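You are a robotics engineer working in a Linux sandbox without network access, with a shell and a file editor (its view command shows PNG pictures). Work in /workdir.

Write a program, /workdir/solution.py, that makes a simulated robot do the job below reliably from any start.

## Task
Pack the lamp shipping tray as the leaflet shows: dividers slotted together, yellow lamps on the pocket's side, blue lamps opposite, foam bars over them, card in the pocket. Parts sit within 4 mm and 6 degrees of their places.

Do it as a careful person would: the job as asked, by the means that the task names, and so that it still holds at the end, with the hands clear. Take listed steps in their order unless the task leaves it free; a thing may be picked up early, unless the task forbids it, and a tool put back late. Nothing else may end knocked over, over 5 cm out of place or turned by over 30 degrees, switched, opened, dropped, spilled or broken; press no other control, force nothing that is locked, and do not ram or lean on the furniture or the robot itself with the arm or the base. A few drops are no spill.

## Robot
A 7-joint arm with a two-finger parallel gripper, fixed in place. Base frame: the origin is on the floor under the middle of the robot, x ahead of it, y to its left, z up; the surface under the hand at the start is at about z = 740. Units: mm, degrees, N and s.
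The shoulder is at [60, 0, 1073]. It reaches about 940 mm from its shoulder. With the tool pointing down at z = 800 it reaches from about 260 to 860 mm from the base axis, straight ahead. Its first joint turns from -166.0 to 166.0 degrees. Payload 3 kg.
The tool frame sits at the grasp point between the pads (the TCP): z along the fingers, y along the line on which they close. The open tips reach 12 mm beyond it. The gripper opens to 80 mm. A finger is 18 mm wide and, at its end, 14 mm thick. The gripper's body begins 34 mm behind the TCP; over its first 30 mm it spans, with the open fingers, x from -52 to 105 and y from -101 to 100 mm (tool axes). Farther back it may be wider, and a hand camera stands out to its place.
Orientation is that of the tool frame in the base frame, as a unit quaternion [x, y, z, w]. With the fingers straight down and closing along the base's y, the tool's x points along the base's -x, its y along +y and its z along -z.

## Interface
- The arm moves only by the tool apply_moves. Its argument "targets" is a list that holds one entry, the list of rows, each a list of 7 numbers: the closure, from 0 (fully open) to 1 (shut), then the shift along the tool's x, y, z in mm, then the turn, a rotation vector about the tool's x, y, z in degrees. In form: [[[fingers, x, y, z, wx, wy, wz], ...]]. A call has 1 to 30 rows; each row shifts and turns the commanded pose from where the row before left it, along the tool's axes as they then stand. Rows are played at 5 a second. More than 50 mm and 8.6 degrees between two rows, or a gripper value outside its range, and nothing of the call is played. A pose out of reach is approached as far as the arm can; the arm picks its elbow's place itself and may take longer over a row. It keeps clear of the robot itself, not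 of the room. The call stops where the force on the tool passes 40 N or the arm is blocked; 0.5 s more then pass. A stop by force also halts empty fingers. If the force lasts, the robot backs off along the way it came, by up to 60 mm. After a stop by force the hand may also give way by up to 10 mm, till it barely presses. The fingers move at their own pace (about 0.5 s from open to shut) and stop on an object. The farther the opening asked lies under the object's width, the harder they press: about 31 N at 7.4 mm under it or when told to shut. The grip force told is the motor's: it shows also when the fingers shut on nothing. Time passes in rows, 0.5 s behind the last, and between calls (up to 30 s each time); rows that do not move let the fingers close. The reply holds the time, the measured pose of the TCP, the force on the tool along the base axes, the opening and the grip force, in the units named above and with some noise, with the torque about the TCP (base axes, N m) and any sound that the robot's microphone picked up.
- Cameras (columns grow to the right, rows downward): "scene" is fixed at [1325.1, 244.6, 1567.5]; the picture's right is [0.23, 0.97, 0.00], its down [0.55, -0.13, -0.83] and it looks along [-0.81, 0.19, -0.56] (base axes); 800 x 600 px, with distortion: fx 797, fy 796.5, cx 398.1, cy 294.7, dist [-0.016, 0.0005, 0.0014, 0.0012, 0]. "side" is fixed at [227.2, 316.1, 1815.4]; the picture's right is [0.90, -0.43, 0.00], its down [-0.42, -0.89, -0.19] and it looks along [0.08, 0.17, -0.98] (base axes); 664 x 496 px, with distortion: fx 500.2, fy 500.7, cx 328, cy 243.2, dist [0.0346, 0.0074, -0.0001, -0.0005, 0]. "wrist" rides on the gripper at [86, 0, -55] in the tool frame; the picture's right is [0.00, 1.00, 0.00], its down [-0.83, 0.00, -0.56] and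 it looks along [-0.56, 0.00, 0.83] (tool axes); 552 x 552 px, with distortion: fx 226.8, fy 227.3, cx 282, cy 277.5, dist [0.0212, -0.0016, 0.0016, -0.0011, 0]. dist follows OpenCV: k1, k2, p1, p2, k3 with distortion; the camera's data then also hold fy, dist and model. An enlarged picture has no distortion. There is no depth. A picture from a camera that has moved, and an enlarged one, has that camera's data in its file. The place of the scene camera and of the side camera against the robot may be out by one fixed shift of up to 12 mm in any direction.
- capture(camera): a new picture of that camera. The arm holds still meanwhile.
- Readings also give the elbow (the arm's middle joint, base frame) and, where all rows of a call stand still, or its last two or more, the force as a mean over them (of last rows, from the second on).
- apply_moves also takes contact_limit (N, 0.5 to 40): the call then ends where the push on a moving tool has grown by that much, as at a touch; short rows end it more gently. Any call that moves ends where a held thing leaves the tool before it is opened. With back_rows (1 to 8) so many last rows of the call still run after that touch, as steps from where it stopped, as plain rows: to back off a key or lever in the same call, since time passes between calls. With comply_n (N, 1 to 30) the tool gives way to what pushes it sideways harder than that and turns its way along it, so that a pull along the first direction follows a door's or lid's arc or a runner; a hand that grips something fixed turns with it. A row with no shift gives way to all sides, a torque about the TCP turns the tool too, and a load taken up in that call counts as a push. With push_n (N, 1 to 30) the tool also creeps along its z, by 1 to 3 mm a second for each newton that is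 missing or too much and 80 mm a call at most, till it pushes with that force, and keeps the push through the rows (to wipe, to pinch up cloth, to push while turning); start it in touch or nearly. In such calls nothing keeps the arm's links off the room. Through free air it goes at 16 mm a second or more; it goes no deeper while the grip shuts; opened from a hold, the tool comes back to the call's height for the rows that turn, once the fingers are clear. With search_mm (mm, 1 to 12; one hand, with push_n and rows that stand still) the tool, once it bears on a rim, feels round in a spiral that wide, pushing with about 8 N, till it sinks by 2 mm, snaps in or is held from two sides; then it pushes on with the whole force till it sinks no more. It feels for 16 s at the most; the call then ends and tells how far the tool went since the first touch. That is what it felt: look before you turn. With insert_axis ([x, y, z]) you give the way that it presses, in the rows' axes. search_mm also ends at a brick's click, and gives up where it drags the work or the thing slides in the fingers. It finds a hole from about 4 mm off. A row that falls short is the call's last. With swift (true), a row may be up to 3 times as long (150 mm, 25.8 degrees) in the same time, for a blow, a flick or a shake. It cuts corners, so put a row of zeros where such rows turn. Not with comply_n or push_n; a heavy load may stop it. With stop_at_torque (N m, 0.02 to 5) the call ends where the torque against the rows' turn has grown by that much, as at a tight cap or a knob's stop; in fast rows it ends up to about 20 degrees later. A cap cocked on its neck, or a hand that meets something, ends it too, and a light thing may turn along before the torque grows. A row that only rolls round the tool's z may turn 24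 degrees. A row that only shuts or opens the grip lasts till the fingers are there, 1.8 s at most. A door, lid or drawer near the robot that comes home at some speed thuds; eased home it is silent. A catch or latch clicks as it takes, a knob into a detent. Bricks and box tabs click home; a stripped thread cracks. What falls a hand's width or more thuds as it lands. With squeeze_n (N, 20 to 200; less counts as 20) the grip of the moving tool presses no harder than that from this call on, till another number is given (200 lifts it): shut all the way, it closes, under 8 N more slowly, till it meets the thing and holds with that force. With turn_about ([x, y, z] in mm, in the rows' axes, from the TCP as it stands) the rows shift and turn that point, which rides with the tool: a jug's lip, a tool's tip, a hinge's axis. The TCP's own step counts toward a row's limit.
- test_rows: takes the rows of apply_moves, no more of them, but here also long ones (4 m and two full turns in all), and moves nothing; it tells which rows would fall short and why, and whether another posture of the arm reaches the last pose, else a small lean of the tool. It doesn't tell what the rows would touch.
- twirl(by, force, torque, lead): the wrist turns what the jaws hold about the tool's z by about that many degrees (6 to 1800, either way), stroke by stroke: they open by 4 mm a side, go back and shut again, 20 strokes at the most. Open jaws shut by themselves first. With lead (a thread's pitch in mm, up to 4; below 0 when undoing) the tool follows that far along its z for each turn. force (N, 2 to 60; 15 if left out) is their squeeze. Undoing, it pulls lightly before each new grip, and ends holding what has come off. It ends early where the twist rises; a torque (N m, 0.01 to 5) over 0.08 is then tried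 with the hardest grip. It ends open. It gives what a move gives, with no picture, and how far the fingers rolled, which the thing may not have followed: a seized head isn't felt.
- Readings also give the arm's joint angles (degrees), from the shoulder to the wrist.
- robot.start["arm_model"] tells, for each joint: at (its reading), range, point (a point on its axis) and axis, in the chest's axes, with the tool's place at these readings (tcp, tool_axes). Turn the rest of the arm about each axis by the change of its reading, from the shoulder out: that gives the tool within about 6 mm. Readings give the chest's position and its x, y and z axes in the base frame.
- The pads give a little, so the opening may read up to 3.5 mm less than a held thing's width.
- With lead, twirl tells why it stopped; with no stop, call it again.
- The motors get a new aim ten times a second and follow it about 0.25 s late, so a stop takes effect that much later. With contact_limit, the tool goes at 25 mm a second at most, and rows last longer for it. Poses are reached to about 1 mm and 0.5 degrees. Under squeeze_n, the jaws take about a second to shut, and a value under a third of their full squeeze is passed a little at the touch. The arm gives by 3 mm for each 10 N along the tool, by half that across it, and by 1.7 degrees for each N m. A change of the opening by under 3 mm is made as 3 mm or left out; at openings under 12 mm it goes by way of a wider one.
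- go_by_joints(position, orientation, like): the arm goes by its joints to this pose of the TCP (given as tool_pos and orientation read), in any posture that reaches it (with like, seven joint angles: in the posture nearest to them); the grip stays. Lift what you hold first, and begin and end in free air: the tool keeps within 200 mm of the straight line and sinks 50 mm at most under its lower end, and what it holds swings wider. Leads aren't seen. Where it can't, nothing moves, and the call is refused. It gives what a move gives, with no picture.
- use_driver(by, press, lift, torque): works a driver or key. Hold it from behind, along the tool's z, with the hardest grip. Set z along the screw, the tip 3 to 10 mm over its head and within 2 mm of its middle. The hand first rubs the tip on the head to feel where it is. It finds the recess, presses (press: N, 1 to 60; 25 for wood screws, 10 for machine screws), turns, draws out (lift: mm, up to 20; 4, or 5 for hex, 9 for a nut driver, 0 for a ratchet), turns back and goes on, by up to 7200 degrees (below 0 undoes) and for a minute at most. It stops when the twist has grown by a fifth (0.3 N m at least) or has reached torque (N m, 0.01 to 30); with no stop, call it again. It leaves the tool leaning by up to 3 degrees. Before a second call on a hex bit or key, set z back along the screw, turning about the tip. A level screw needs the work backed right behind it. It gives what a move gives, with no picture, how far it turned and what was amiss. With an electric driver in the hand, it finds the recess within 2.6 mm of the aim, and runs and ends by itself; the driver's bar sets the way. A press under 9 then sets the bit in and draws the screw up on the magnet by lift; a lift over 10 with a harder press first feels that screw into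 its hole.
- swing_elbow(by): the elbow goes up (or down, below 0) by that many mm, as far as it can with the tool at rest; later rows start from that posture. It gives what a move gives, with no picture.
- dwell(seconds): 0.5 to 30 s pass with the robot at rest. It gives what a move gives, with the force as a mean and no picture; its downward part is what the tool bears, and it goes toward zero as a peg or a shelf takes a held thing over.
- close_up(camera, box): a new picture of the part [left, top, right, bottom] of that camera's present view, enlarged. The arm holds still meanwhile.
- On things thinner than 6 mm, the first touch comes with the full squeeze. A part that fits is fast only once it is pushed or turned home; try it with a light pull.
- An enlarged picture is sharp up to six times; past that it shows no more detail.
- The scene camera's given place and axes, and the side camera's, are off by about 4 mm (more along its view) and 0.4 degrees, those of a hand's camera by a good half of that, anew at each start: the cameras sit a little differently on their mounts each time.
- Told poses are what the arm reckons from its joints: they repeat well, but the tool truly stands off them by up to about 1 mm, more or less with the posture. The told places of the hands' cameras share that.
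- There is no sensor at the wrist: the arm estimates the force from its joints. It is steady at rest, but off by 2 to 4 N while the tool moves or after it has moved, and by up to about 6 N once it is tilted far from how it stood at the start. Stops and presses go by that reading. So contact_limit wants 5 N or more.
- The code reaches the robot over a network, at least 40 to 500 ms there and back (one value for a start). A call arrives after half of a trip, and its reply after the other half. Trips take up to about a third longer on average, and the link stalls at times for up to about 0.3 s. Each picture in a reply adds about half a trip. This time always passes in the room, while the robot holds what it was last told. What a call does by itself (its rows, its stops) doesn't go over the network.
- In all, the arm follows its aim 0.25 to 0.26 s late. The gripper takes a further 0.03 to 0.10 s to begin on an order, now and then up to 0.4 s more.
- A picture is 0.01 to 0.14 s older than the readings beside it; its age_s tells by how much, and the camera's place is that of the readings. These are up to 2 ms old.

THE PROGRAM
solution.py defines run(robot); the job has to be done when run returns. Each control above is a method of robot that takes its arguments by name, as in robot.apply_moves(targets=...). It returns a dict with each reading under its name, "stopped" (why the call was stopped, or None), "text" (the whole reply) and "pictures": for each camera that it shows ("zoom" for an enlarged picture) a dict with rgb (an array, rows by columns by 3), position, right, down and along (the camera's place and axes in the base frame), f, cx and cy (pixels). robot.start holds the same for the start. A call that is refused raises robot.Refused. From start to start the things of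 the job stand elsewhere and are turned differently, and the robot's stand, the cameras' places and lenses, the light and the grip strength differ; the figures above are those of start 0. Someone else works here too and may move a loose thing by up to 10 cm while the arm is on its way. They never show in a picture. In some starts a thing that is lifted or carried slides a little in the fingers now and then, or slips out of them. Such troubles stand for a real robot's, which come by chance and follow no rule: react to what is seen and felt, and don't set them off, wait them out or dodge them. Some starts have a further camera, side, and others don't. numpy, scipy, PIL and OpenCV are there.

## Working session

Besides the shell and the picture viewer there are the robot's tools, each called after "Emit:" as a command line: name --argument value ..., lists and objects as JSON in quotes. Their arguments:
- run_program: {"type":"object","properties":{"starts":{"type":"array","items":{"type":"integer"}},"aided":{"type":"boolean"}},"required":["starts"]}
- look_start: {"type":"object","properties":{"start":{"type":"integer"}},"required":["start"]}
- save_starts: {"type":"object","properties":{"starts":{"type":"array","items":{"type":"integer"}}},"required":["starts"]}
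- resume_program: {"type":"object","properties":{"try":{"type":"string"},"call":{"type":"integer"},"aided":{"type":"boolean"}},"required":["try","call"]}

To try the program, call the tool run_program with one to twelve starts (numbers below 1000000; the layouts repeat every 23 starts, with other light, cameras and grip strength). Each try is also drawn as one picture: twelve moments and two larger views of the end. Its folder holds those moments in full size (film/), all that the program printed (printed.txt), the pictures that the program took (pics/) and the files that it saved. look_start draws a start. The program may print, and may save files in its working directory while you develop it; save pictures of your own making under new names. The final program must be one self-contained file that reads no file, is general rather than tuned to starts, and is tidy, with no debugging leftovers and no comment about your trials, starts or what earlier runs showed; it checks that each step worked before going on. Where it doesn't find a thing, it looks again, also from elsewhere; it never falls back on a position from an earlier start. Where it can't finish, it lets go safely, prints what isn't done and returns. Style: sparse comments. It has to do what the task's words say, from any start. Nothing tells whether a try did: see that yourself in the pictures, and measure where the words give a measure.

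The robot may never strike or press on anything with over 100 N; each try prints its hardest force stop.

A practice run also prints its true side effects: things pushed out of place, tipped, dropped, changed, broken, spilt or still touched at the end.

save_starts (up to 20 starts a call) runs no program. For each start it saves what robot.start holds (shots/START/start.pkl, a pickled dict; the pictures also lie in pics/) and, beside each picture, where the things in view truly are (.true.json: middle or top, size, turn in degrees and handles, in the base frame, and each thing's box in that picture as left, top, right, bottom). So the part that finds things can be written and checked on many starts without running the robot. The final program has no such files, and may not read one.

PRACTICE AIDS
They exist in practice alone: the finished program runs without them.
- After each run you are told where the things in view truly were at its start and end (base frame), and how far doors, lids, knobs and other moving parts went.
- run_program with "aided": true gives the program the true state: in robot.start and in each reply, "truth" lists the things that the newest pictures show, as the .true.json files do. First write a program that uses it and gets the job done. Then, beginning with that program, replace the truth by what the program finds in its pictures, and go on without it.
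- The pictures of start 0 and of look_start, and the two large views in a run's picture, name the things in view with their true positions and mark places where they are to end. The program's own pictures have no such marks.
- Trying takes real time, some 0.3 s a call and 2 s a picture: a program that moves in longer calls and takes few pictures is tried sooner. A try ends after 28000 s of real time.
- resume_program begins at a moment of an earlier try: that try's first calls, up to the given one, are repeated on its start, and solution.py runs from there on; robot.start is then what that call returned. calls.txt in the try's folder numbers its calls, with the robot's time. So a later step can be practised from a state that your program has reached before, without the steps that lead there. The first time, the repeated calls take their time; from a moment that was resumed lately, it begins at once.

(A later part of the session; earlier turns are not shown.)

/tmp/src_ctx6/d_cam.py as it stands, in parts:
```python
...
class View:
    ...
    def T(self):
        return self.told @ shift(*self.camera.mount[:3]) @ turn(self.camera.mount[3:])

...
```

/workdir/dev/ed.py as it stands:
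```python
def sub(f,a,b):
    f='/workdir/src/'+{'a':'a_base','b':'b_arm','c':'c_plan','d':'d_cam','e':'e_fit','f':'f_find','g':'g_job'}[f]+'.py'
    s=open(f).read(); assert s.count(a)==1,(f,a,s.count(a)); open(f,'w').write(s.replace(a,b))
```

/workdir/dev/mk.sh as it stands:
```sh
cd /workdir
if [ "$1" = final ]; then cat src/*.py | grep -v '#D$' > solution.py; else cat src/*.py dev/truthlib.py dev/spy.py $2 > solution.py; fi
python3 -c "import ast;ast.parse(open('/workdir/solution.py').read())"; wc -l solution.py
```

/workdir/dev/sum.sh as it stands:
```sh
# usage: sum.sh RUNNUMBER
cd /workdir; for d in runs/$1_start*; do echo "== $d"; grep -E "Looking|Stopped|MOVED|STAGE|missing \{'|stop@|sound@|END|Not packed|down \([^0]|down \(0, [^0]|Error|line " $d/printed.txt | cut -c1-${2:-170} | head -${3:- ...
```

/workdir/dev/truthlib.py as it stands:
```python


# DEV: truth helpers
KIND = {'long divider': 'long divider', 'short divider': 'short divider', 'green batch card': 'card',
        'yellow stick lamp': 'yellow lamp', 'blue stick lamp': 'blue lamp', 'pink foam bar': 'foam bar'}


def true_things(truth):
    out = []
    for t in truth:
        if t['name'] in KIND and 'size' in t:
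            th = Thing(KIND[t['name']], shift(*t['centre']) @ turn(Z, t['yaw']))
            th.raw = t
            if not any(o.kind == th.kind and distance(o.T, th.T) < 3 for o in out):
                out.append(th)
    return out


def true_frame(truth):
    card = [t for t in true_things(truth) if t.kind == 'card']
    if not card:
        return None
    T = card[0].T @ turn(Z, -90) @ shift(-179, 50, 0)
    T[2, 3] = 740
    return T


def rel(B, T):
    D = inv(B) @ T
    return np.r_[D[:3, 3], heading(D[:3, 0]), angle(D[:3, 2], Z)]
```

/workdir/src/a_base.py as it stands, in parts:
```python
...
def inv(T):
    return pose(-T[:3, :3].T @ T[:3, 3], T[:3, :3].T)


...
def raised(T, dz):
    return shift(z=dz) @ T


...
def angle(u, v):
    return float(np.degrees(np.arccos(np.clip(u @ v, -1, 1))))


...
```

```bash
cd /workdir && sh dev/sum.sh 045 200 40; echo; grep -n -B14 -A22 "does not go in" runs/044_start124/printed.txt | cut -c1-220
```

```text
== runs/045_start126
blue lamp STAGE cost 88 G [ 0.  0. 32.] [-0. 42.  0.] from [-332.  101.   57.  -60.    0.] to [-340. -128.   57.    0.    0.] [call 196 p36 t347 real 274 cpu 73 373MB]
foam bar STAGE cost 53 G [-54.   7.   6.] [-0. -0. 90.] from [   0. -131.    9. -180.    0.] to [ 140. -198.    9.  180.    0.] [call 354 p63 t614 real 420 cpu 95 373MB]
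END [call 420 p72 t725 real 475 cpu 99 373MB]
== runs/045_start129
foam bar STAGE cost 45 G [0. 0. 6.] [-0. -0. 90.] from [  17. -152.    9. -177.    0.] to [ 260. -180.    9.  180.    0.] [call 320 p59 t532 real 386 cpu 94 356MB]
END [call 387 p68 t637 real 437 cpu 98 356MB]
== runs/045_start130
foam bar STAGE cost 101 G [0. 0. 6.] [-0. -0. 90.] from [ -15. -155.    9.  180.    0.] to [ 160. -179.    9.  180.    0.] [call 324 p59 t538 real 382 cpu 90 347MB]
END [call 391 p68 t644 real 436 cpu 94 347MB]
== runs/045_start132
foam bar STAGE cost 48 G [0. 7. 6.] [-0. -0. 90.] from [  25. -133.    9.  177.    0.] to [ 220. -180.    9.  180.    0.] [call 326 p59 t566 real 397 cpu 92 373MB]
END [call 391 p68 t676 real 452 cpu 96 373MB]

124-   seated e0.69 c0.49 [-0.7 -0.2  0.  -0.2  0. ]
125-   rests e0.69 c0.49 [-0.7 -0.2  0.  -0.2  0. ]  true 
126-yellow lamp packs cost 47 G [ 0.  0. 38.] [-0. 15.  0.] from [-325.   83.   57.  -60.    0.] to [ 81. -33.  63. -30.   0.] [call 219 p40 t373 real 264 cpu 77 365MB]
127-   look e0.66 c0.39 shift [-0.   0.1  0. ] 
128-   look e0.64 c0.49 shift [ 0.2 -0.   0. ] 
129-   gripped 30.6 26.1 off [ 0.7 -1.4 -1.3]  [ 58.  60.  13.  65. -12.  41.  -5.]
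130-   in hand e0.31 -> 0.68 [ -2.2   0.  -15.5  -0.    2. ] was  now 
131-   down (0, 0) aim -3 height 14.2 [ 0.  -0.3  1.2] 29.4
132-   down (-2.5, 0) aim -3 height 34.1 [-1.6  1.7  2.8] 29.4
133-   down (2.5, 0) aim -3 height 14.2 [-1.8  1.3  0.8] 29.4
134-   down (-5, 0) aim -3 height 35.8 [-0.7 -2.2  2.5] 29.4
135-   down (0, 2) aim -3 height 14.3 [-1.3 -1.7  2.3] 29.4
136-   down (0, -2) aim -3 height 14.4 [0.5 0.4 3.2] 29.4
137-   down (5, 0) aim -3 height 14.3 [-1.6  1.9  3.2] 29.4
138:Looking again: the yellow lamp does not go in
139-[call 268 p43 t442 real 296 cpu 78 365MB]
140-       yellow lamp [-238.  128.   57.   45.    0.] e0.62 c0.78
141-       yellow lamp [-322.   92.   57.   45.    0.] e0.65 c0.78
142-       yellow lamp [-106.  112.   57.   45.    0.] e0.59 c0.64
143-       yellow lamp [-165.  130.   57.   45.    0.] e0.61 c0.77
144-       yellow lamp [-452.  -17.   57.   45.    0.] e0.10 c0.26
145-       yellow lamp [-322.   92.   57.   45.    0.] e0.64 c0.77
146-       yellow lamp [-107.  113.   57.   45.    0.] e0.56 c0.68
147-       yellow lamp [-404. -166.   57.   45.    0.] e0.06 c0.20
148-       foam bar [  10. -138.    9.   -0.    0.] e0.71 c0.95
149-       foam bar [ -12. -214.    9.    4.    0.] e0.70 c0.94
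150-       foam bar [ -56. -217.    9.    4.    0.] e0.46 c0.49
151-       foam bar [  32. -211.    9.    4.    0.] e0.44 c0.50
152-       foam bar [ -34. -138.    9.   -0.    0.] e0.48 c0.48
153-       foam bar [  54. -138.    9.   -0.    0.] e0.47 c0.46
154-       card [179. -50.  44.  90.   0.] e0.53 c0.47
155-       card [430.  32.   1. -87.  90.] e0.31 c0.88
156-       card [392.  30.   1.  94.  90.] e0.16 c0.82
157-       card [431.  28.  -1. -92.  90.] e0.35 c0.84
158-       card [430.  33.  -1. -86.  86.] e0.32 c0.88
159-  stock yellow lamp [-322.   92.   57.   45.    0.] 
160-  stock yellow lamp [-238.  128.   57.   45.    0.] 
```

```bash
cd /workdir && grep -n -B10 -A8 "down (-2.5" runs/044_start125/printed.txt | cut -c1-220; echo; grep -n -B8 -A30 "stop@75" runs/044_start122/printed.txt | cut -c1-200;  grep -n -B8 -A30 "stop@118" runs/044_start123/printed.txt | cut -c1-200
```

```text
130-   in hand e0.60 -> 0.69 [-1.   0.  -0.8 -0.   0.9] was  now 
131-   down (0, 0) aim -3 height -0.1 [-2.3  1.8  3.5] 30.8
132-   seated e0.63 c0.38 [ 0.7 -0.   0.   0.1  0. ]
133-   rests e0.63 c0.38 [ 0.7 -0.   0.   0.1  0. ]  true 
134-yellow lamp packs cost 38 G [ 0.  0. 38.] [-0.  0.  0.] from [-202.  -19.   65.  -30.    0.] to [-27. -33.  63. -30.   0.] [call 242 p44 t404 real 284 cpu 82 353MB]
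135-   look e0.74 c0.43 shift [-0.2  0.1 -0. ] 
136-   look e0.71 c0.49 shift [-0.4  0.2  0. ] 
137-   gripped 30.4 39.2 off [0.2 1.  0.2]  [ 67.  42.  -4.  91.   3.  47. -43.]
138-   in hand e0.52 -> 0.68 [-1.6 -0.  -1.6  0.   1.2] was  now 
139-   down (0, 0) aim -3 height 16.5 [-0.6 -0.2  2.6] 30.4
140:   down (-2.5, 0) aim -3 height 18.1 [ 0.2 -1.7  1.9] 30.4
141-   down (2.5, 0) aim -3 height 18.8 [-2.4  1.4  3.8] 30.4
142-   down (-5, 0) aim -3 height 21.2 [-0.4 -0.6  4. ] 30.4
143-   down (0, 2) aim -3 height 0.1 [-2.1 -0.6  6.7] 30.4
144-   seated e0.63 c0.36 [-0.2  1.6  0.  -0.   0. ]
145-   rests e0.63 c0.36 [-0.2  1.6  0.  -0.   0. ]  true 
146-yellow lamp packs cost 50 G [ 0.  0. 38.] [ -0. -22.   0.] from [-43. 140.  57.  60.   0.] to [ 27. -33.  63.  30.   0.] [call 285 p48 t461 real 312 cpu 85 353MB]
147-   look e0.77 c0.24 shift [-0.1  0.1  0. ] 
148-   look e0.82 c0.38 shift [-0.2 -0.3  0. ] 

66-   in hand 
67-   down (0, 0) aim -3 height -0.3 [-1.1 -0.1  6.2] 3.6
68-   seated e0.59 c0.38 [0.4 0.6 0.  0.  0. ]
69-   rests e0.59 c0.38 [0.4 0.6 0.  0.  0. ]  true 
70-short divider packs cost 45 G [19.  0. 22.] [-0.  0.  0.] from [278. -50.  31. -90.   0.] to [ 54.   0.  59. -90.   0.] [call 61 p15 t131 real 142 cpu 54 381MB]
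71-   look e0.54 c0.38 shift [-0.1 -0.1  0. ] 
72-   look e0.59 c0.37 shift [-0.1  0.4  0. ] 
73-   gripped 3.4 28.9 off [ 0.2 -0.4 -0.4]  [ 28.  49.  -6.  88.   6.  43. -25.]
74:   stop@75: stopped in row 4: the held thing left the tool; the commanded pose is  [ 1.5  2.8 -0.2]
75-Looking again: stopped in row 4: the held thing left the tool; the commanded pose is now the measured one
76-[call 75 p17 t154 real 150 cpu 55 381MB]
77-       short divider [245. -50.  31.  90.   0.] e0.49 c0.70
78-       short divider [278. -50.  31.  90.   0.] e0.46 c0.69
79-       short divider [212. -50.  31.  90.   0.] e0.49 c0.56
80-       short divider [56. -5. 59. 90.  0.] e0.19 c0.45
81-       short divider [-60.  -5.  59.  88.   0.] e0.22 c0.43
82-       short divider [-4. -5. 59. 89.  0.] e0.21 c0.47
83-       short divider [304. -36.  31.  90.   0.] e0.14 c0.44
84-       blue lamp [-174.  118.   57.   45.    0.] e0.62 c0.68
85-       blue lamp [-268. -143.   65.   45.    0.] e0.65 c0.73
86-       blue lamp [-341. -194.   57.   45.    0.] e0.68 c0.68
87-       blue lamp [-261. -237.   57.   45.    0.] e0.69 c0.64
88-       blue lamp [397. -59.  57.  45.   0.] e0.20 c0.30
89-       blue lamp [ 391. -103.   57.   45.    0.] e0.25 c0.28
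90-       blue lamp [-666.  219.   62.   56.   48.] e0.46 c0.43
91-       blue lamp [397. -47.  57.  45.   0.] e0.18 c0.27
92-       yellow lamp [-237.  101.   57.   45.    0.] e0.62 c0.73
93-       yellow lamp [-342.  -21.   57.   45.    0.] e0.63 c0.67
94-       yellow lamp [-144. -228.   57.   45.    0.] e0.69 c0.66
95-       yellow lamp [-144. -157.   57.   45.    0.] e0.68 c0.66
96-       yellow lamp [-445.  -13.   57.   45.    0.] e0.09 c0.29
97-       yellow lamp [-236.  101.   57.   45.    0.] e0.58 c0.69
98-       yellow lamp [ 388. -200.   57.   45.    0.] e0.13 c0.17
99-       yellow lamp [  2. 213.  57.  45.   0.] e0.23 c0.22
100-       foam bar [  34. -135.    9.  176.    0.] e0.66 c0.94
101-       foam bar [  77. -224.    9.    2.    0.] e0.68 c0.95
102-       foam bar [  77. -138.    9.  176.    0.] e0.45 c0.46
103-       foam bar [ 121. -223.    9.    2.    0.] e0.44 c0.48
104-       foam bar [ -10. -132.    9.  176.    0.] e0.44 c0.45
92-   in hand 
93-   down (0, 0) aim -3 height -0.1 [-0.1  1.4  0.3] 3.3
94-   seated e0.49 c0.38 [-0.4  0.7  0.   0.   0. ]
95-   rests e0.49 c0.38 [-0.4  0.7  0.   0.   0. ]  true 
96-short divider packs cost 68 G [-44.   0.  22.] [-0.  0.  0.] from [212. -50.  31. -90.   0.] to [ 54.  -0.  59. -90.   0.] [call 106 p21 t188 real 174 cpu 63 385MB]
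97-   look e0.54 c0.38 shift [-0.1  0.4  0. ] 
98-   look e0.62 c0.28 shift [0.4 0.1 0. ] 
99-   gripped 3.3 26.9 off [ 1.1 -0.2  0.1]  [ 22.  53.  -0.  78.  -0.  48. -23.]
100:   stop@118: stopped in row 6: the held thing left the tool; the commanded pose is  [-1.6  0.8 -1.7]
101-Looking again: stopped in row 6: the held thing left the tool; the commanded pose is now the measured one
102-[call 118 p23 t205 real 181 cpu 63 385MB]
103-       short divider [212. -50.  31.  90.   0.] e0.50 c0.53
104-       short divider [-53.  -0.  59.  90.   0.] e0.53 c0.76
105-       short divider [ 1. -3. 59. 90.  0.] e0.51 c0.58
106-       short divider [53. -4. 59. 88.  0.] e0.21 c0.51
107-       short divider [180. -28.  31.  90.   0.] e0.13 c0.32
108-       blue lamp [-349.  159.   57.   45.    0.] e0.66 c0.77
109-       blue lamp [-106. -137.   57.   45.    0.] e0.68 c0.62
110-       blue lamp [-343.   10.   57.   45.    0.] e0.61 c0.61
111-       blue lamp [-391. -202.   57.   45.    0.] e0.66 c0.57
112-       blue lamp [389. -58.  57.  45.   0.] e0.14 c0.34
113-       blue lamp [ 390. -104.   57.   45.    0.] e0.20 c0.28
114-       blue lamp [-670.  232.   68.   49.   19.] e0.30 c0.23
115-       blue lamp [397. -58.  57.  45.   0.] e0.17 c0.27
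116-       yellow lamp [-135.  129.   57.   45.    0.] e0.58 c0.78
117-       yellow lamp [  53. -128.   57.   45.    0.] e0.70 c0.70
118-       yellow lamp [-318. -121.   57.   45.    0.] e0.69 c0.65
119-       yellow lamp [-212.  126.   48.   44.   15.] e0.22 c0.61
120-       yellow lamp [-143.  135.   50.   39.    2.] e0.32 c0.61
121-       yellow lamp [-451.  -13.   57.   45.    0.] e0.10 c0.22
122-       yellow lamp [-135.  129.   57.   45.    0.] e0.61 c0.80
123-       yellow lamp [-204.  118.   58.   51.   19.] e0.19 c0.53
124-       yellow lamp [ 418.  276.  131. -180.  119.] e0.41 c0.45
125-       yellow lamp [-590.  251.  119.  -13.   87.] e0.13 c0.36
126-       yellow lamp [413. 287. 121.  58.  78.] e0.07 c0.56
127-       yellow lamp [-219.  118.   29.  -77.  124.] e0.51 c0.76
128-       yellow lamp [-219.  111.   32. -114.   64.] e0.74 c0.78
129-       yellow lamp [-595.  260.  117.   43.   95.] e0.16 c0.41
130-       yellow lamp [-219.  119.   28. -111.  123.] e0.49 c0.80
```

```bash
cd /workdir && python3 - <<'E'
import sys
sys.path.insert(0,'/workdir/dev')
from ed import sub
sub('g', """        if now.edges > max(.4, before.edges + .04) and angle(now.T[:3, 2], T[:3, 2]) > 4:
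            return inv(now.T) @ tool
        return G
""", """        if now.edges < max(.4, before.edges + .04):
            return G
        if angle(now.T[:3, 2], T[:3, 2]) > 4:
            return inv(now.T) @ tool
        slid = (inv(T) @ now.T)[2, 3]
        return raised(G, -slid) if abs(slid) > 4 else G
""")
E
sh dev/mk.sh dev; grep -h "in hand e" runs/04[0-5]_start*/printed.txt | awk '{print}' | sed 's/was.*//' | python3 -c "
import sys,re,numpy as np
R=[]
for l in sys.stdin:
    n=[float(x) for x in re.findall(r'-?\d+\.\d*',l)]
    R.append(n)
R=np.array(R); print(len(R)); print(np.percentile(R[:,4],[0,1,5,50,95,99,100])); print(R[abs(R[:,4])>3])
"
```

```text
2093 solution.py
164
[-15.5   -11.333  -3.255  -1.4    -0.2     0.459   1.1  ]
[[  0.58   0.65  -1.7    0.    -3.3   -0.     0.9 ]
 [  0.21   0.69  -0.8    0.   -11.9    0.     1.5 ]
 [  0.35   0.67  -3.2    0.    -9.1   -0.     0.6 ]
 [  0.25   0.65  -3.5    0.   -10.9   -0.     2.6 ]
 [  0.36   0.72  -3.2   -0.    -9.2   -0.     0.8 ]
 [  0.16   0.59   0.1    0.    -8.6    0.     3.  ]
 [  0.14   0.42  -4.2    0.   -11.     0.     1.1 ]
 [  0.31   0.68  -2.2    0.   -15.5   -0.     2.  ]
 [  0.14   0.3   -2.8    0.   -10.9   -0.     0.3 ]]
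```

Emit:
run_program --starts '[133,134,135,136]'

```text
start 133: the program ran to its end; ended at 761 s after 418 calls; force stops 0; side effects: none; picture: runs/046_start133/film.png
truly, at the start (base frame, mm): long divider middle [648.0, 212.0, 765.0], turned 32.0 degrees; short divider middle [602.0, 345.0, 771.0], turned 45.0 degrees; short divider middle [626.0, 322.0, 771.0], turned 45.0 degrees; short divider middle [649.0, 298.0, 771.0], turned 45.0 degrees; green batch card middle [579.0, 368.0, 783.0], turned 45.0 degrees; yellow stick lamp middle [102.0, 681.0, 797.0], turned -133.0 degrees; yellow stick lamp middle [288.0, 616.0, 805.0], turned -45.0 degrees; yellow stick lamp middle [332.0, 660.0, 805.0], turned -45.0 degrees; yellow stick lamp middle [352.0, 839.0, 797.0], turned 150.0 degrees; pink foam bar middle [332.0, 391.0, 749.0], turned 142.0 degrees; blue stick lamp middle [235.0, 772.0, 797.0], turned -8.0 degrees; blue stick lamp middle [170.0, 742.0, 797.0], turned -122.0 degrees; blue stick lamp middle [440.0, 738.0, 797.0], turned -84.0 degrees; blue stick lamp middle [169.0, 535.0, 797.0], turned 43.0 degrees; pink foam bar middle [390.0, 442.0, 749.0], turned -46.0 degrees; remote middle [645.0, 112.0, 748.0], turned -48.0 degrees
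truly, at the end (base frame, mm): long divider middle [488.0, 530.0, 799.0], turned 135.0 degrees; short divider middle [526.0, 492.0, 799.0], turned 45.0 degrees; short divider middle [488.0, 530.0, 799.0], turned 45.0 degrees; short divider middle [450.0, 568.0, 799.0], turned 45.0 degrees; green batch card middle [395.0, 513.0, 802.0], turned 135.0 degrees; yellow stick lamp middle [522.0, 449.0, 803.0], turned -133.0 degrees; yellow stick lamp middle [407.0, 564.0, 803.0], turned -45.0 degrees; yellow stick lamp middle [445.0, 525.0, 803.0], turned -45.0 degrees; yellow stick lamp middle [483.0, 487.0, 803.0], turned -151.0 degrees; pink foam bar middle [512.0, 553.0, 833.0], turned 135.0 degrees; blue stick lamp middle [569.0, 496.0, 803.0], turned 112.0 degrees; blue stick lamp middle [531.0, 534.0, 803.0], turned -123.0 degrees; blue stick lamp middle [493.0, 572.0, 803.0], turned 52.0 degrees; blue stick lamp middle [454.0, 610.0, 803.0], turned 43.0 degrees; pink foam bar middle [464.0, 507.0, 833.0], turned 135.0 degrees; lamp shipping tray middle [485.0, 527.0, 775.0], turned -45.0 degrees

start 134: the program ran to its end; ended at 654 s after 399 calls; force stops 0; side effects: none; picture: runs/046_start134/film.png
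truly, at the start (base frame, mm): long divider middle [741.0, 231.0, 765.0], turned 53.0 degrees; short divider middle [638.0, 310.0, 771.0], turned 45.0 degrees; short divider middle [661.0, 286.0, 771.0], turned 45.0 degrees; short divider middle [684.0, 263.0, 771.0], turned 45.0 degrees; green batch card middle [614.0, 333.0, 783.0], turned 45.0 degrees; yellow stick lamp middle [211.0, 511.0, 797.0], turned -115.0 degrees; yellow stick lamp middle [286.0, 754.0, 797.0], turned -111.0 degrees; yellow stick lamp middle [276.0, 458.0, 797.0], turned 125.0 degrees; yellow stick lamp middle [412.0, 824.0, 797.0], turned 173.0 degrees; pink foam bar middle [368.0, 331.0, 749.0], turned -48.0 degrees; blue stick lamp middle [233.0, 583.0, 805.0], turned -45.0 degrees; blue stick lamp middle [533.0, 667.0, 797.0], turned -11.0 degrees; blue stick lamp middle [110.0, 613.0, 797.0], turned 79.0 degrees; blue stick lamp middle [453.0, 719.0, 797.0], turned -77.0 degrees; pink foam bar middle [431.0, 402.0, 749.0], turned -45.0 degrees; lamp shipping tray middle [521.0, 492.0, 775.0], turned -45.0 degrees
truly, at the end (base frame, mm): long divider middle [523.0, 495.0, 799.0], turned 135.0 degrees; short divider middle [562.0, 457.0, 799.0], turned 45.0 degrees; short divider middle [523.0, 495.0, 799.0], turned 45.0 degrees; short divider middle [486.0, 534.0, 799.0], turned 45.0 degrees; green batch card middle [428.0, 478.0, 802.0], turned 135.0 degrees; yellow stick lamp middle [442.0, 530.0, 803.0], turned -115.0 degrees; yellow stick lamp middle [518.0, 453.0, 803.0], turned -126.0 degrees; yellow stick lamp middle [481.0, 492.0, 803.0], turned 125.0 degrees; yellow stick lamp middle [557.0, 414.0, 803.0], turned -157.0 degrees; pink foam bar middle [546.0, 519.0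, 833.0], turned -45.0 degrees; blue stick lamp middle [489.0, 576.0, 803.0], turned -46.0 degrees; blue stick lamp middle [528.0, 538.0, 803.0], turned 64.0 degrees; blue stick lamp middle [565.0, 499.0, 803.0], turned 79.0 degrees; blue stick lamp middle [604.0, 461.0, 803.0], turned -32.0 degrees; pink foam bar middle [499.0, 472.0, 833.0], turned -45.0 degrees; lamp shipping tray middle [521.0, 493.0, 775.0], turned -45.0 degrees

start 135: the program ran to its end; ended at 777 s after 414 calls; force stops 0; side effects: none; picture: runs/046_start135/film.png
truly, at the start (base frame, mm): long divider middle [739.0, 281.0, 765.0], turned 41.0 degrees; short divider middle [602.0, 345.0, 771.0], turned 45.0 degrees; short divider middle [626.0, 322.0, 771.0], turned 45.0 degrees; short divider middle [649.0, 298.0, 771.0], turned 45.0 degrees; green batch card middle [579.0, 368.0, 783.0], turned 45.0 degrees; yellow stick lamp middle [244.0, 572.0, 805.0], turned -45.0 degrees; yellow stick lamp middle [213.0, 725.0, 797.0], turned 94.0 degrees; yellow stick lamp middle [103.0, 626.0, 797.0], turned 79.0 degrees; yellow stick lamp middle [429.0, 798.0, 797.0], turned -27.0 degrees; pink foam bar middle [383.0, 334.0, 749.0], turned -34.0 degrees; blue stick lamp middle [353.0, 837.0, 797.0], turned -17.0 degrees; blue stick lamp middle [136.0, 711.0, 797.0], turned 29.0 degrees; blue stick lamp middle [270.0, 802.0, 797.0], turned -24.0 degrees; blue stick lamp middle [150.0, 545.0, 797.0], turned -106.0 degrees; pink foam bar middle [395.0, 438.0, 749.0], turned -45.0 degrees; remote middle [645.0, 112.0, 748.0], turned -48.0 degrees
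truly, at the end (base frame, mm): long divider middle [488.0, 530.0, 799.0], turned 135.0 degrees; short divider middle [449.0, 568.0, 799.0], turned 45.0 degrees; short divider middle [526.0, 492.0, 799.0], turned 46.0 degrees; short divider middle [488.0, 531.0, 799.0], turned 46.0 degrees; green batch card middle [395.0, 513.0, 802.0], turned 135.0 degrees; yellow stick lamp middle [407.0, 564.0, 803.0], turned -45.0 degrees; yellow stick lamp middle [484.0, 488.0, 803.0], turned 94.0 degrees; yellow stick lamp middle [446.0, 526.0, 803.0], turned 79.0 degrees; yellow stick lamp middle [522.0, 450.0, 803.0], turned 18.0 degrees; pink foam bar middle [511.0, 553.0, 833.0], turned -45.0 degrees; blue stick lamp middle [491.0, 573.0, 803.0], turned 73.0 degrees; blue stick lamp middle [531.0, 535.0, 803.0], turned 29.0 degrees; blue stick lamp middle [569.0, 497.0, 803.0], turned 52.0 degrees; blue stick lamp middle [453.0, 611.0, 803.0], turned -106.0 degrees; pink foam bar middle [464.0, 507.0, 833.0], turned 135.0 degrees; lamp shipping tray middle [485.0, 528.0, 775.0], turned -45.0 degrees

start 136: the program ran to its end; ended at 714 s after 433 calls; force stops 0; side effects: none; picture: runs/046_start136/film.png
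truly, at the start (base frame, mm): long divider middle [779.0, 169.0, 771.0], turned 45.0 degrees; short divider middle [709.0, 239.0, 771.0], turned 45.0 degrees; short divider middle [732.0, 216.0, 771.0], turned 45.0 degrees; short divider middle [755.0, 192.0, 771.0], turned 45.0 degrees; green batch card middle [685.0, 262.0, 783.0], turned 45.0 degrees; yellow stick lamp middle [472.0, 520.0, 797.0], turned -135.0 degrees; yellow stick lamp middle [387.0, 712.0, 797.0], turned -141.0 degrees; yellow stick lamp middle [365.0, 375.0, 797.0], turned 8.0 degrees; yellow stick lamp middle [329.0, 672.0, 797.0], turned -129.0 degrees; pink foam bar middle [521.0, 171.0, 749.0], turned 125.0 degrees; blue stick lamp middle [547.0, 753.0, 797.0], turned 158.0 degrees; blue stick lamp middle [221.0, 577.0, 797.0], turned 82.0 degrees; blue stick lamp middle [244.0, 455.0, 797.0], turned -167.0 degrees; blue stick lamp middle [276.0, 611.0, 797.0], turned 134.0 degrees; pink foam bar middle [501.0, 332.0, 749.0], turned -45.0 degrees; lamp shipping tray middle [591.0, 422.0, 775.0], turned -45.0 degrees
truly, at the end (base frame, mm): long divider middle [595.0, 424.0, 799.0], turned 135.0 degrees; short divider middle [557.0, 463.0, 799.0], turned 45.0 degrees; short divider middle [633.0, 386.0, 799.0], turned 45.0 degrees; short divider middle [594.0, 424.0, 799.0], turned 45.0 degrees; green batch card middle [500.0, 409.0, 802.0], turned 135.0 degrees; yellow stick lamp middle [515.0, 458.0, 803.0], turned -135.0 degrees; yellow stick lamp middle [591.0, 382.0, 803.0], turned -142.0 degrees; yellow stick lamp middle [628.0, 343.0, 803.0], turned 83.0 degrees; yellow stick lamp middle [552.0, 419.0, 803.0], turned -128.0 degrees; pink foam bar middle [619.0, 448.0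, 833.0], turned 135.0 degrees; blue stick lamp middle [600.0, 467.0, 803.0], turned -128.0 degrees; blue stick lamp middle [560.0, 505.0, 803.0], turned 82.0 degrees; blue stick lamp middle [674.0, 390.0, 803.0], turned 148.0 degrees; blue stick lamp middle [638.0, 428.0, 803.0], turned 133.0 degrees; pink foam bar middle [572.0, 401.0, 833.0], turned -45.0 degrees; lamp shipping tray middle [592.0, 422.0, 775.0], turned -45.0 degrees
```

```bash
cd /workdir; sh dev/sum.sh 046 200 40; grep -h "in hand e" runs/046_start*/printed.txt | awk '{ if ($0 ~ /-(4|5|6|7|8|9|1[0-9])\.[0-9 ] +-?0\. /) print }'
```

```text
== runs/046_start133
yellow lamp STAGE cost 85 G [ 0.  0. 32.] [-0. 42.  0.] from [-315.  123.   57.  -60.    0.] to [-340.  -69.   57.    0.    0.] [call 283 p52 t520 real 336 cpu 86 366MB]
foam bar STAGE cost 61 G [-54.   7.   6.] [-0. -0. 90.] from [  -7. -132.    9.  179.    0.] to [ -80. -219.    9.    0.    0.] [call 348 p63 t638 real 390 cpu 92 366MB]
END [call 418 p72 t761 real 443 cpu 96 366MB]
== runs/046_start134
foam bar STAGE cost 58 G [-54.   7.   6.] [-0. -0. 90.] from [   0. -131.    9. -180.    0.] to [ 140. -200.    9.  180.    0.] [call 337 p59 t552 real 355 cpu 85 373MB]
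END [call 399 p68 t654 real 402 cpu 89 373MB]
== runs/046_start135
   down (-2.5, 0) aim -3 height 0.6 [1.9 0.6 2.5] 30.8
foam bar STAGE cost 66 G [-54.   7.   6.] [-0. -0. 90.] from [  -0. -131.    9. -180.    0.] to [ -80. -220.    9.    0.    0.] [call 343 p59 t644 real 378 cpu 89 374MB]
   down (-2.5, 0) aim 1 height 3.8 [ 1.7 -0.4  4.5] 1.2
END [call 414 p68 t777 real 434 cpu 93 374MB]
== runs/046_start136
blue lamp STAGE cost 106 G [ 0.  0. 32.] [-0. 42.  0.] from [-266.  200.   57.  -90.    0.] to [-340.  -70.   57.  -15.    0.] [call 202 p36 t338 real 269 cpu 88 464MB]
   MOVED by [64.3  2.1  0.   0.   0. ] 
foam bar STAGE cost 55 G [-54.   7.   6.] [-0. -0. 90.] from [   0. -131.    9. -180.    0.] to [ 140. -200.    9.  180.    0.] [call 364 p65 t604 real 407 cpu 114 464MB]
END [call 433 p74 t714 real 456 cpu 119 464MB]
   in hand e0.26 -> 0.36 [-4.   0.  -1.8 -0.   0.7] was  now 
```

Emit:
run_program --starts '[137,138,139,140]'

```text
start 137: the program ran to its end; ended at 736 s after 442 calls; force stops 0; side effects: none; picture: runs/047_start137/film.png
truly, at the start (base frame, mm): long divider middle [779.0, 98.0, 771.0], turned 45.0 degrees; short divider middle [709.0, 168.0, 771.0], turned 45.0 degrees; short divider middle [732.0, 145.0, 771.0], turned 45.0 degrees; short divider middle [755.0, 122.0, 771.0], turned 45.0 degrees; green batch card middle [685.0, 192.0, 783.0], turned 45.0 degrees; yellow stick lamp middle [330.0, 337.0, 797.0], turned -28.0 degrees; yellow stick lamp middle [575.0, 550.0, 797.0], turned -126.0 degrees; yellow stick lamp middle [438.0, 483.0, 805.0], turned -45.0 degrees; yellow stick lamp middle [189.0, 450.0, 797.0], turned 174.0 degrees; pink foam bar middle [442.0, 196.0, 749.0], turned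 -49.0 degrees; blue stick lamp middle [292.0, 561.0, 797.0], turned -21.0 degrees; blue stick lamp middle [347.0, 486.0, 805.0], turned -45.0 degrees; blue stick lamp middle [399.0, 633.0, 797.0], turned -13.0 degrees; blue stick lamp middle [340.0, 603.0, 797.0], turned 25.0 degrees; pink foam bar middle [470.0, 289.0, 749.0], turned -42.0 degrees; lamp shipping tray middle [591.0, 351.0, 775.0], turned -45.0 degrees
truly, at the end (base frame, mm): long divider middle [594.0, 353.0, 799.0], turned 135.0 degrees; short divider middle [632.0, 316.0, 799.0], turned 45.0 degrees; short divider middle [593.0, 353.0, 799.0], turned 45.0 degrees; short divider middle [555.0, 392.0, 799.0], turned 45.0 degrees; green batch card middle [501.0, 337.0, 802.0], turned 135.0 degrees; yellow stick lamp middle [590.0, 311.0, 803.0], turned 92.0 degrees; yellow stick lamp middle [551.0, 349.0, 803.0], turned -126.0 degrees; yellow stick lamp middle [513.0, 387.0, 803.0], turned -45.0 degrees; yellow stick lamp middle [628.0, 274.0, 803.0], turned 174.0 degrees; pink foam bar middle [618.0, 376.0, 833.0], turned -45.0 degrees; blue stick lamp middle [675.0, 319.0, 803.0], turned -66.0 degrees; blue stick lamp middle [560.0, 435.0, 803.0], turned -45.0 degrees; blue stick lamp middle [598.0, 397.0, 803.0], turned -12.0 degrees; blue stick lamp middle [636.0, 358.0, 803.0], turned 25.0 degrees; pink foam bar middle [571.0, 330.0, 833.0], turned -45.0 degrees; lamp shipping tray middle [591.0, 351.0, 775.0], turned -45.0 degrees

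start 138: the program ran to its end; ended at 641 s after 400 calls; force stops 0; side effects: none; picture: runs/047_start138/film.png
truly, at the start (base frame, mm): long divider middle [669.0, 552.0, 765.0], turned 88.0 degrees; short divider middle [532.0, 570.0, 771.0], turned 90.0 degrees; short divider middle [565.0, 570.0, 771.0], turned 90.0 degrees; short divider middle [598.0, 570.0, 771.0], turned 90.0 degrees; green batch card middle [499.0, 570.0, 783.0], turned 90.0 degrees; yellow stick lamp middle [148.0, 733.0, 797.0], turned -103.0 degrees; yellow stick lamp middle [-9.0, 763.0, 797.0], turned -6.0 degrees; yellow stick lamp middle [129.0, 386.0, 797.0], turned 116.0 degrees; yellow stick lamp middle [81.0, 758.0, 797.0], turned 162.0 degrees; pink foam bar middle [291.0, 392.0, 749.0], turned 175.0 degrees; blue stick lamp middle [-35.0, 566.0, 797.0], turned 39.0 degrees; blue stick lamp middle [-19.0, 675.0, 797.0], turned 0.0 degrees; blue stick lamp middle [52.0, 601.0, 805.0], turned 0.0 degrees; blue stick lamp middle [-34.0, 439.0, 797.0], turned -53.0 degrees; pink foam bar middle [341.0, 483.0, 749.0], turned -1.0 degrees; lamp shipping tray middle [320.0, 616.0, 775.0], turned 0.0 degrees
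truly, at the end (base frame, mm): long divider middle [320.0, 620.0, 799.0], turned 180.0 degrees; short divider middle [374.0, 619.0, 799.0], turned 90.0 degrees; short divider middle [267.0, 620.0, 799.0], turned 90.0 degrees; short divider middle [321.0, 620.0, 799.0], turned 90.0 degrees; green batch card middle [265.0, 540.0, 802.0], turned 180.0 degrees; yellow stick lamp middle [293.0, 586.0, 803.0], turned -103.0 degrees; yellow stick lamp middle [240.0, 586.0, 803.0], turned -7.0 degrees; yellow stick lamp middle [402.0, 587.0, 803.0], turned 85.0 degrees; yellow stick lamp middle [347.0, 587.0, 803.0], turned 162.0 degrees; pink foam bar middle [321.0, 653.0, 833.0], turned 180.0 degrees; blue stick lamp middle [401.0, 652.0, 803.0], turned -6.0 degrees; blue stick lamp middle [240.0, 653.0, 803.0], turned 0.0 degrees; blue stick lamp middle [347.0, 652.0, 803.0], turned 0.0 degrees; blue stick lamp middle [294.0, 652.0, 803.0], turned -53.0 degrees; pink foam bar middle [320.0, 586.0, 833.0], turned 0.0 degrees; lamp shipping tray middle [320.0, 616.0, 775.0], turned 0.0 degrees

start 139: the program ran to its end; ended at 1258 s after 633 calls; force stops 0; side effects: none; picture: runs/047_start139/film.png
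truly, at the start (base frame, mm): long divider middle [676.0, 139.0, 742.0], turned 48.0 degrees; short divider middle [567.0, 239.0, 771.0], turned 45.0 degrees; short divider middle [590.0, 216.0, 771.0], turned 45.0 degrees; short divider middle [614.0, 192.0, 771.0], turned 45.0 degrees; green batch card middle [544.0, 262.0, 783.0], turned 45.0 degrees; yellow stick lamp middle [55.0, 514.0, 797.0], turned 37.0 degrees; yellow stick lamp middle [254.0, 701.0, 797.0], turned -21.0 degrees; yellow stick lamp middle [426.0, 641.0, 797.0], turned 53.0 degrees; yellow stick lamp middle [137.0, 603.0, 797.0], turned -20.0 degrees; pink foam bar middle [304.0, 278.0, 749.0], turned -37.0 degrees; blue stick lamp middle [479.0, 730.0, 797.0], turned -118.0 degrees; blue stick lamp middle [179.0, 380.0, 797.0], turned 91.0 degrees; blue stick lamp middle [250.0, 600.0, 805.0], turned -45.0 degrees; blue stick lamp middle [205.0, 668.0, 797.0], turned 107.0 degrees; pink foam bar middle [360.0, 332.0, 749.0], turned -45.0 degrees; lamp shipping tray middle [450.0, 422.0, 775.0], turned -45.0 degrees
truly, at the end (base frame, mm): long divider middle [452.0, 423.0, 799.0], turned -45.0 degrees; short divider middle [452.0, 422.0, 799.0], turned 45.0 degrees; short divider middle [413.0, 461.0, 799.0], turned 45.0 degrees; short divider middle [624.0, -83.0, 765.0], turned 133.0 degrees; green batch card middle [544.0, 262.0, 783.0], turned 45.0 degrees; yellow stick lamp middle [55.0, 514.0, 797.0], turned 37.0 degrees; yellow stick lamp middle [254.0, 701.0, 797.0], turned -21.0 degrees; yellow stick lamp middle [404.0, 659.0, 797.0], turned 53.0 degrees; yellow stick lamp middle [137.0, 603.0, 797.0], turned -20.0 degrees; pink foam bar middle [304.0, 278.0, 749.0],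 turned -37.0 degrees; blue stick lamp middle [479.0, 730.0, 797.0], turned -118.0 degrees; blue stick lamp middle [179.0, 380.0, 797.0], turned 91.0 degrees; blue stick lamp middle [250.0, 600.0, 805.0], turned -45.0 degrees; blue stick lamp middle [205.0, 668.0, 797.0], turned 107.0 degrees; pink foam bar middle [708.0, 310.0, 749.0], turned -46.0 degrees; green plug middle [81.0, 788.0, 746.0], turned -45.0 degrees

start 140: the program ran to its end; ended at 729 s after 414 calls; force stops 0; side effects: none; picture: runs/047_start140/film.png
truly, at the start (base frame, mm): long divider middle [632.0, 236.0, 765.0], turned 42.0 degrees; short divider middle [496.0, 310.0, 771.0], turned 45.0 degrees; short divider middle [520.0, 286.0, 771.0], turned 45.0 degrees; short divider middle [543.0, 263.0, 771.0], turned 45.0 degrees; green batch card middle [473.0, 333.0, 783.0], turned 45.0 degrees; yellow stick lamp middle [138.0, 537.0, 805.0], turned -45.0 degrees; yellow stick lamp middle [-10.0, 585.0, 797.0], turned 142.0 degrees; yellow stick lamp middle [226.0, 624.0, 805.0], turned -45.0 degrees; yellow stick lamp middle [24.0, 523.0, 797.0], turned -13.0 degrees; pink foam bar middle [163.0, 409.0, 749.0], turned -46.0 degrees; blue stick lamp middle [175.0, 488.0, 797.0], turned 83.0 degrees; blue stick lamp middle [283.0, 817.0, 797.0], turned -99.0 degrees; blue stick lamp middle [365.0, 702.0, 797.0], turned -51.0 degrees; blue stick lamp middle [96.0, 716.0, 797.0], turned 176.0 degrees; pink foam bar middle [312.0, 370.0, 749.0], turned -42.0 degrees; yellow lead middle [2.0, 731.0, 743.0]
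truly, at the end (base frame, mm): long divider middle [382.0, 495.0, 799.0], turned 135.0 degrees; short divider middle [344.0, 533.0, 799.0], turned 45.0 degrees; short divider middle [382.0, 495.0, 799.0], turned 45.0 degrees; short divider middle [421.0, 457.0, 799.0], turned 45.0 degrees; green batch card middle [288.0, 479.0, 802.0], turned 135.0 degrees; yellow stick lamp middle [338.0, 493.0, 803.0], turned -45.0 degrees; yellow stick lamp middle [377.0, 453.0, 803.0], turned 143.0 degrees; yellow stick lamp middle [300.0, 531.0, 803.0], turned -45.0 degrees; yellow stick lamp middle [416.0, 415.0, 803.0], turned -12.0 degrees; pink foam bar middle [406.0, 518.0, 833.0], turned -45.0 degrees; blue stick lamp middle [387.0, 538.0, 803.0], turned 82.0 degrees; blue stick lamp middle [462.0, 462.0, 803.0], turned -9.0 degrees; blue stick lamp middle [348.0, 576.0, 803.0], turned -51.0 degrees; blue stick lamp middle [424.0, 500.0, 803.0], turned 176.0 degrees; pink foam bar middle [356.0, 473.0, 833.0], turned -45.0 degrees; lamp shipping tray middle [380.0, 493.0, 775.0], turned -45.0 degrees
```

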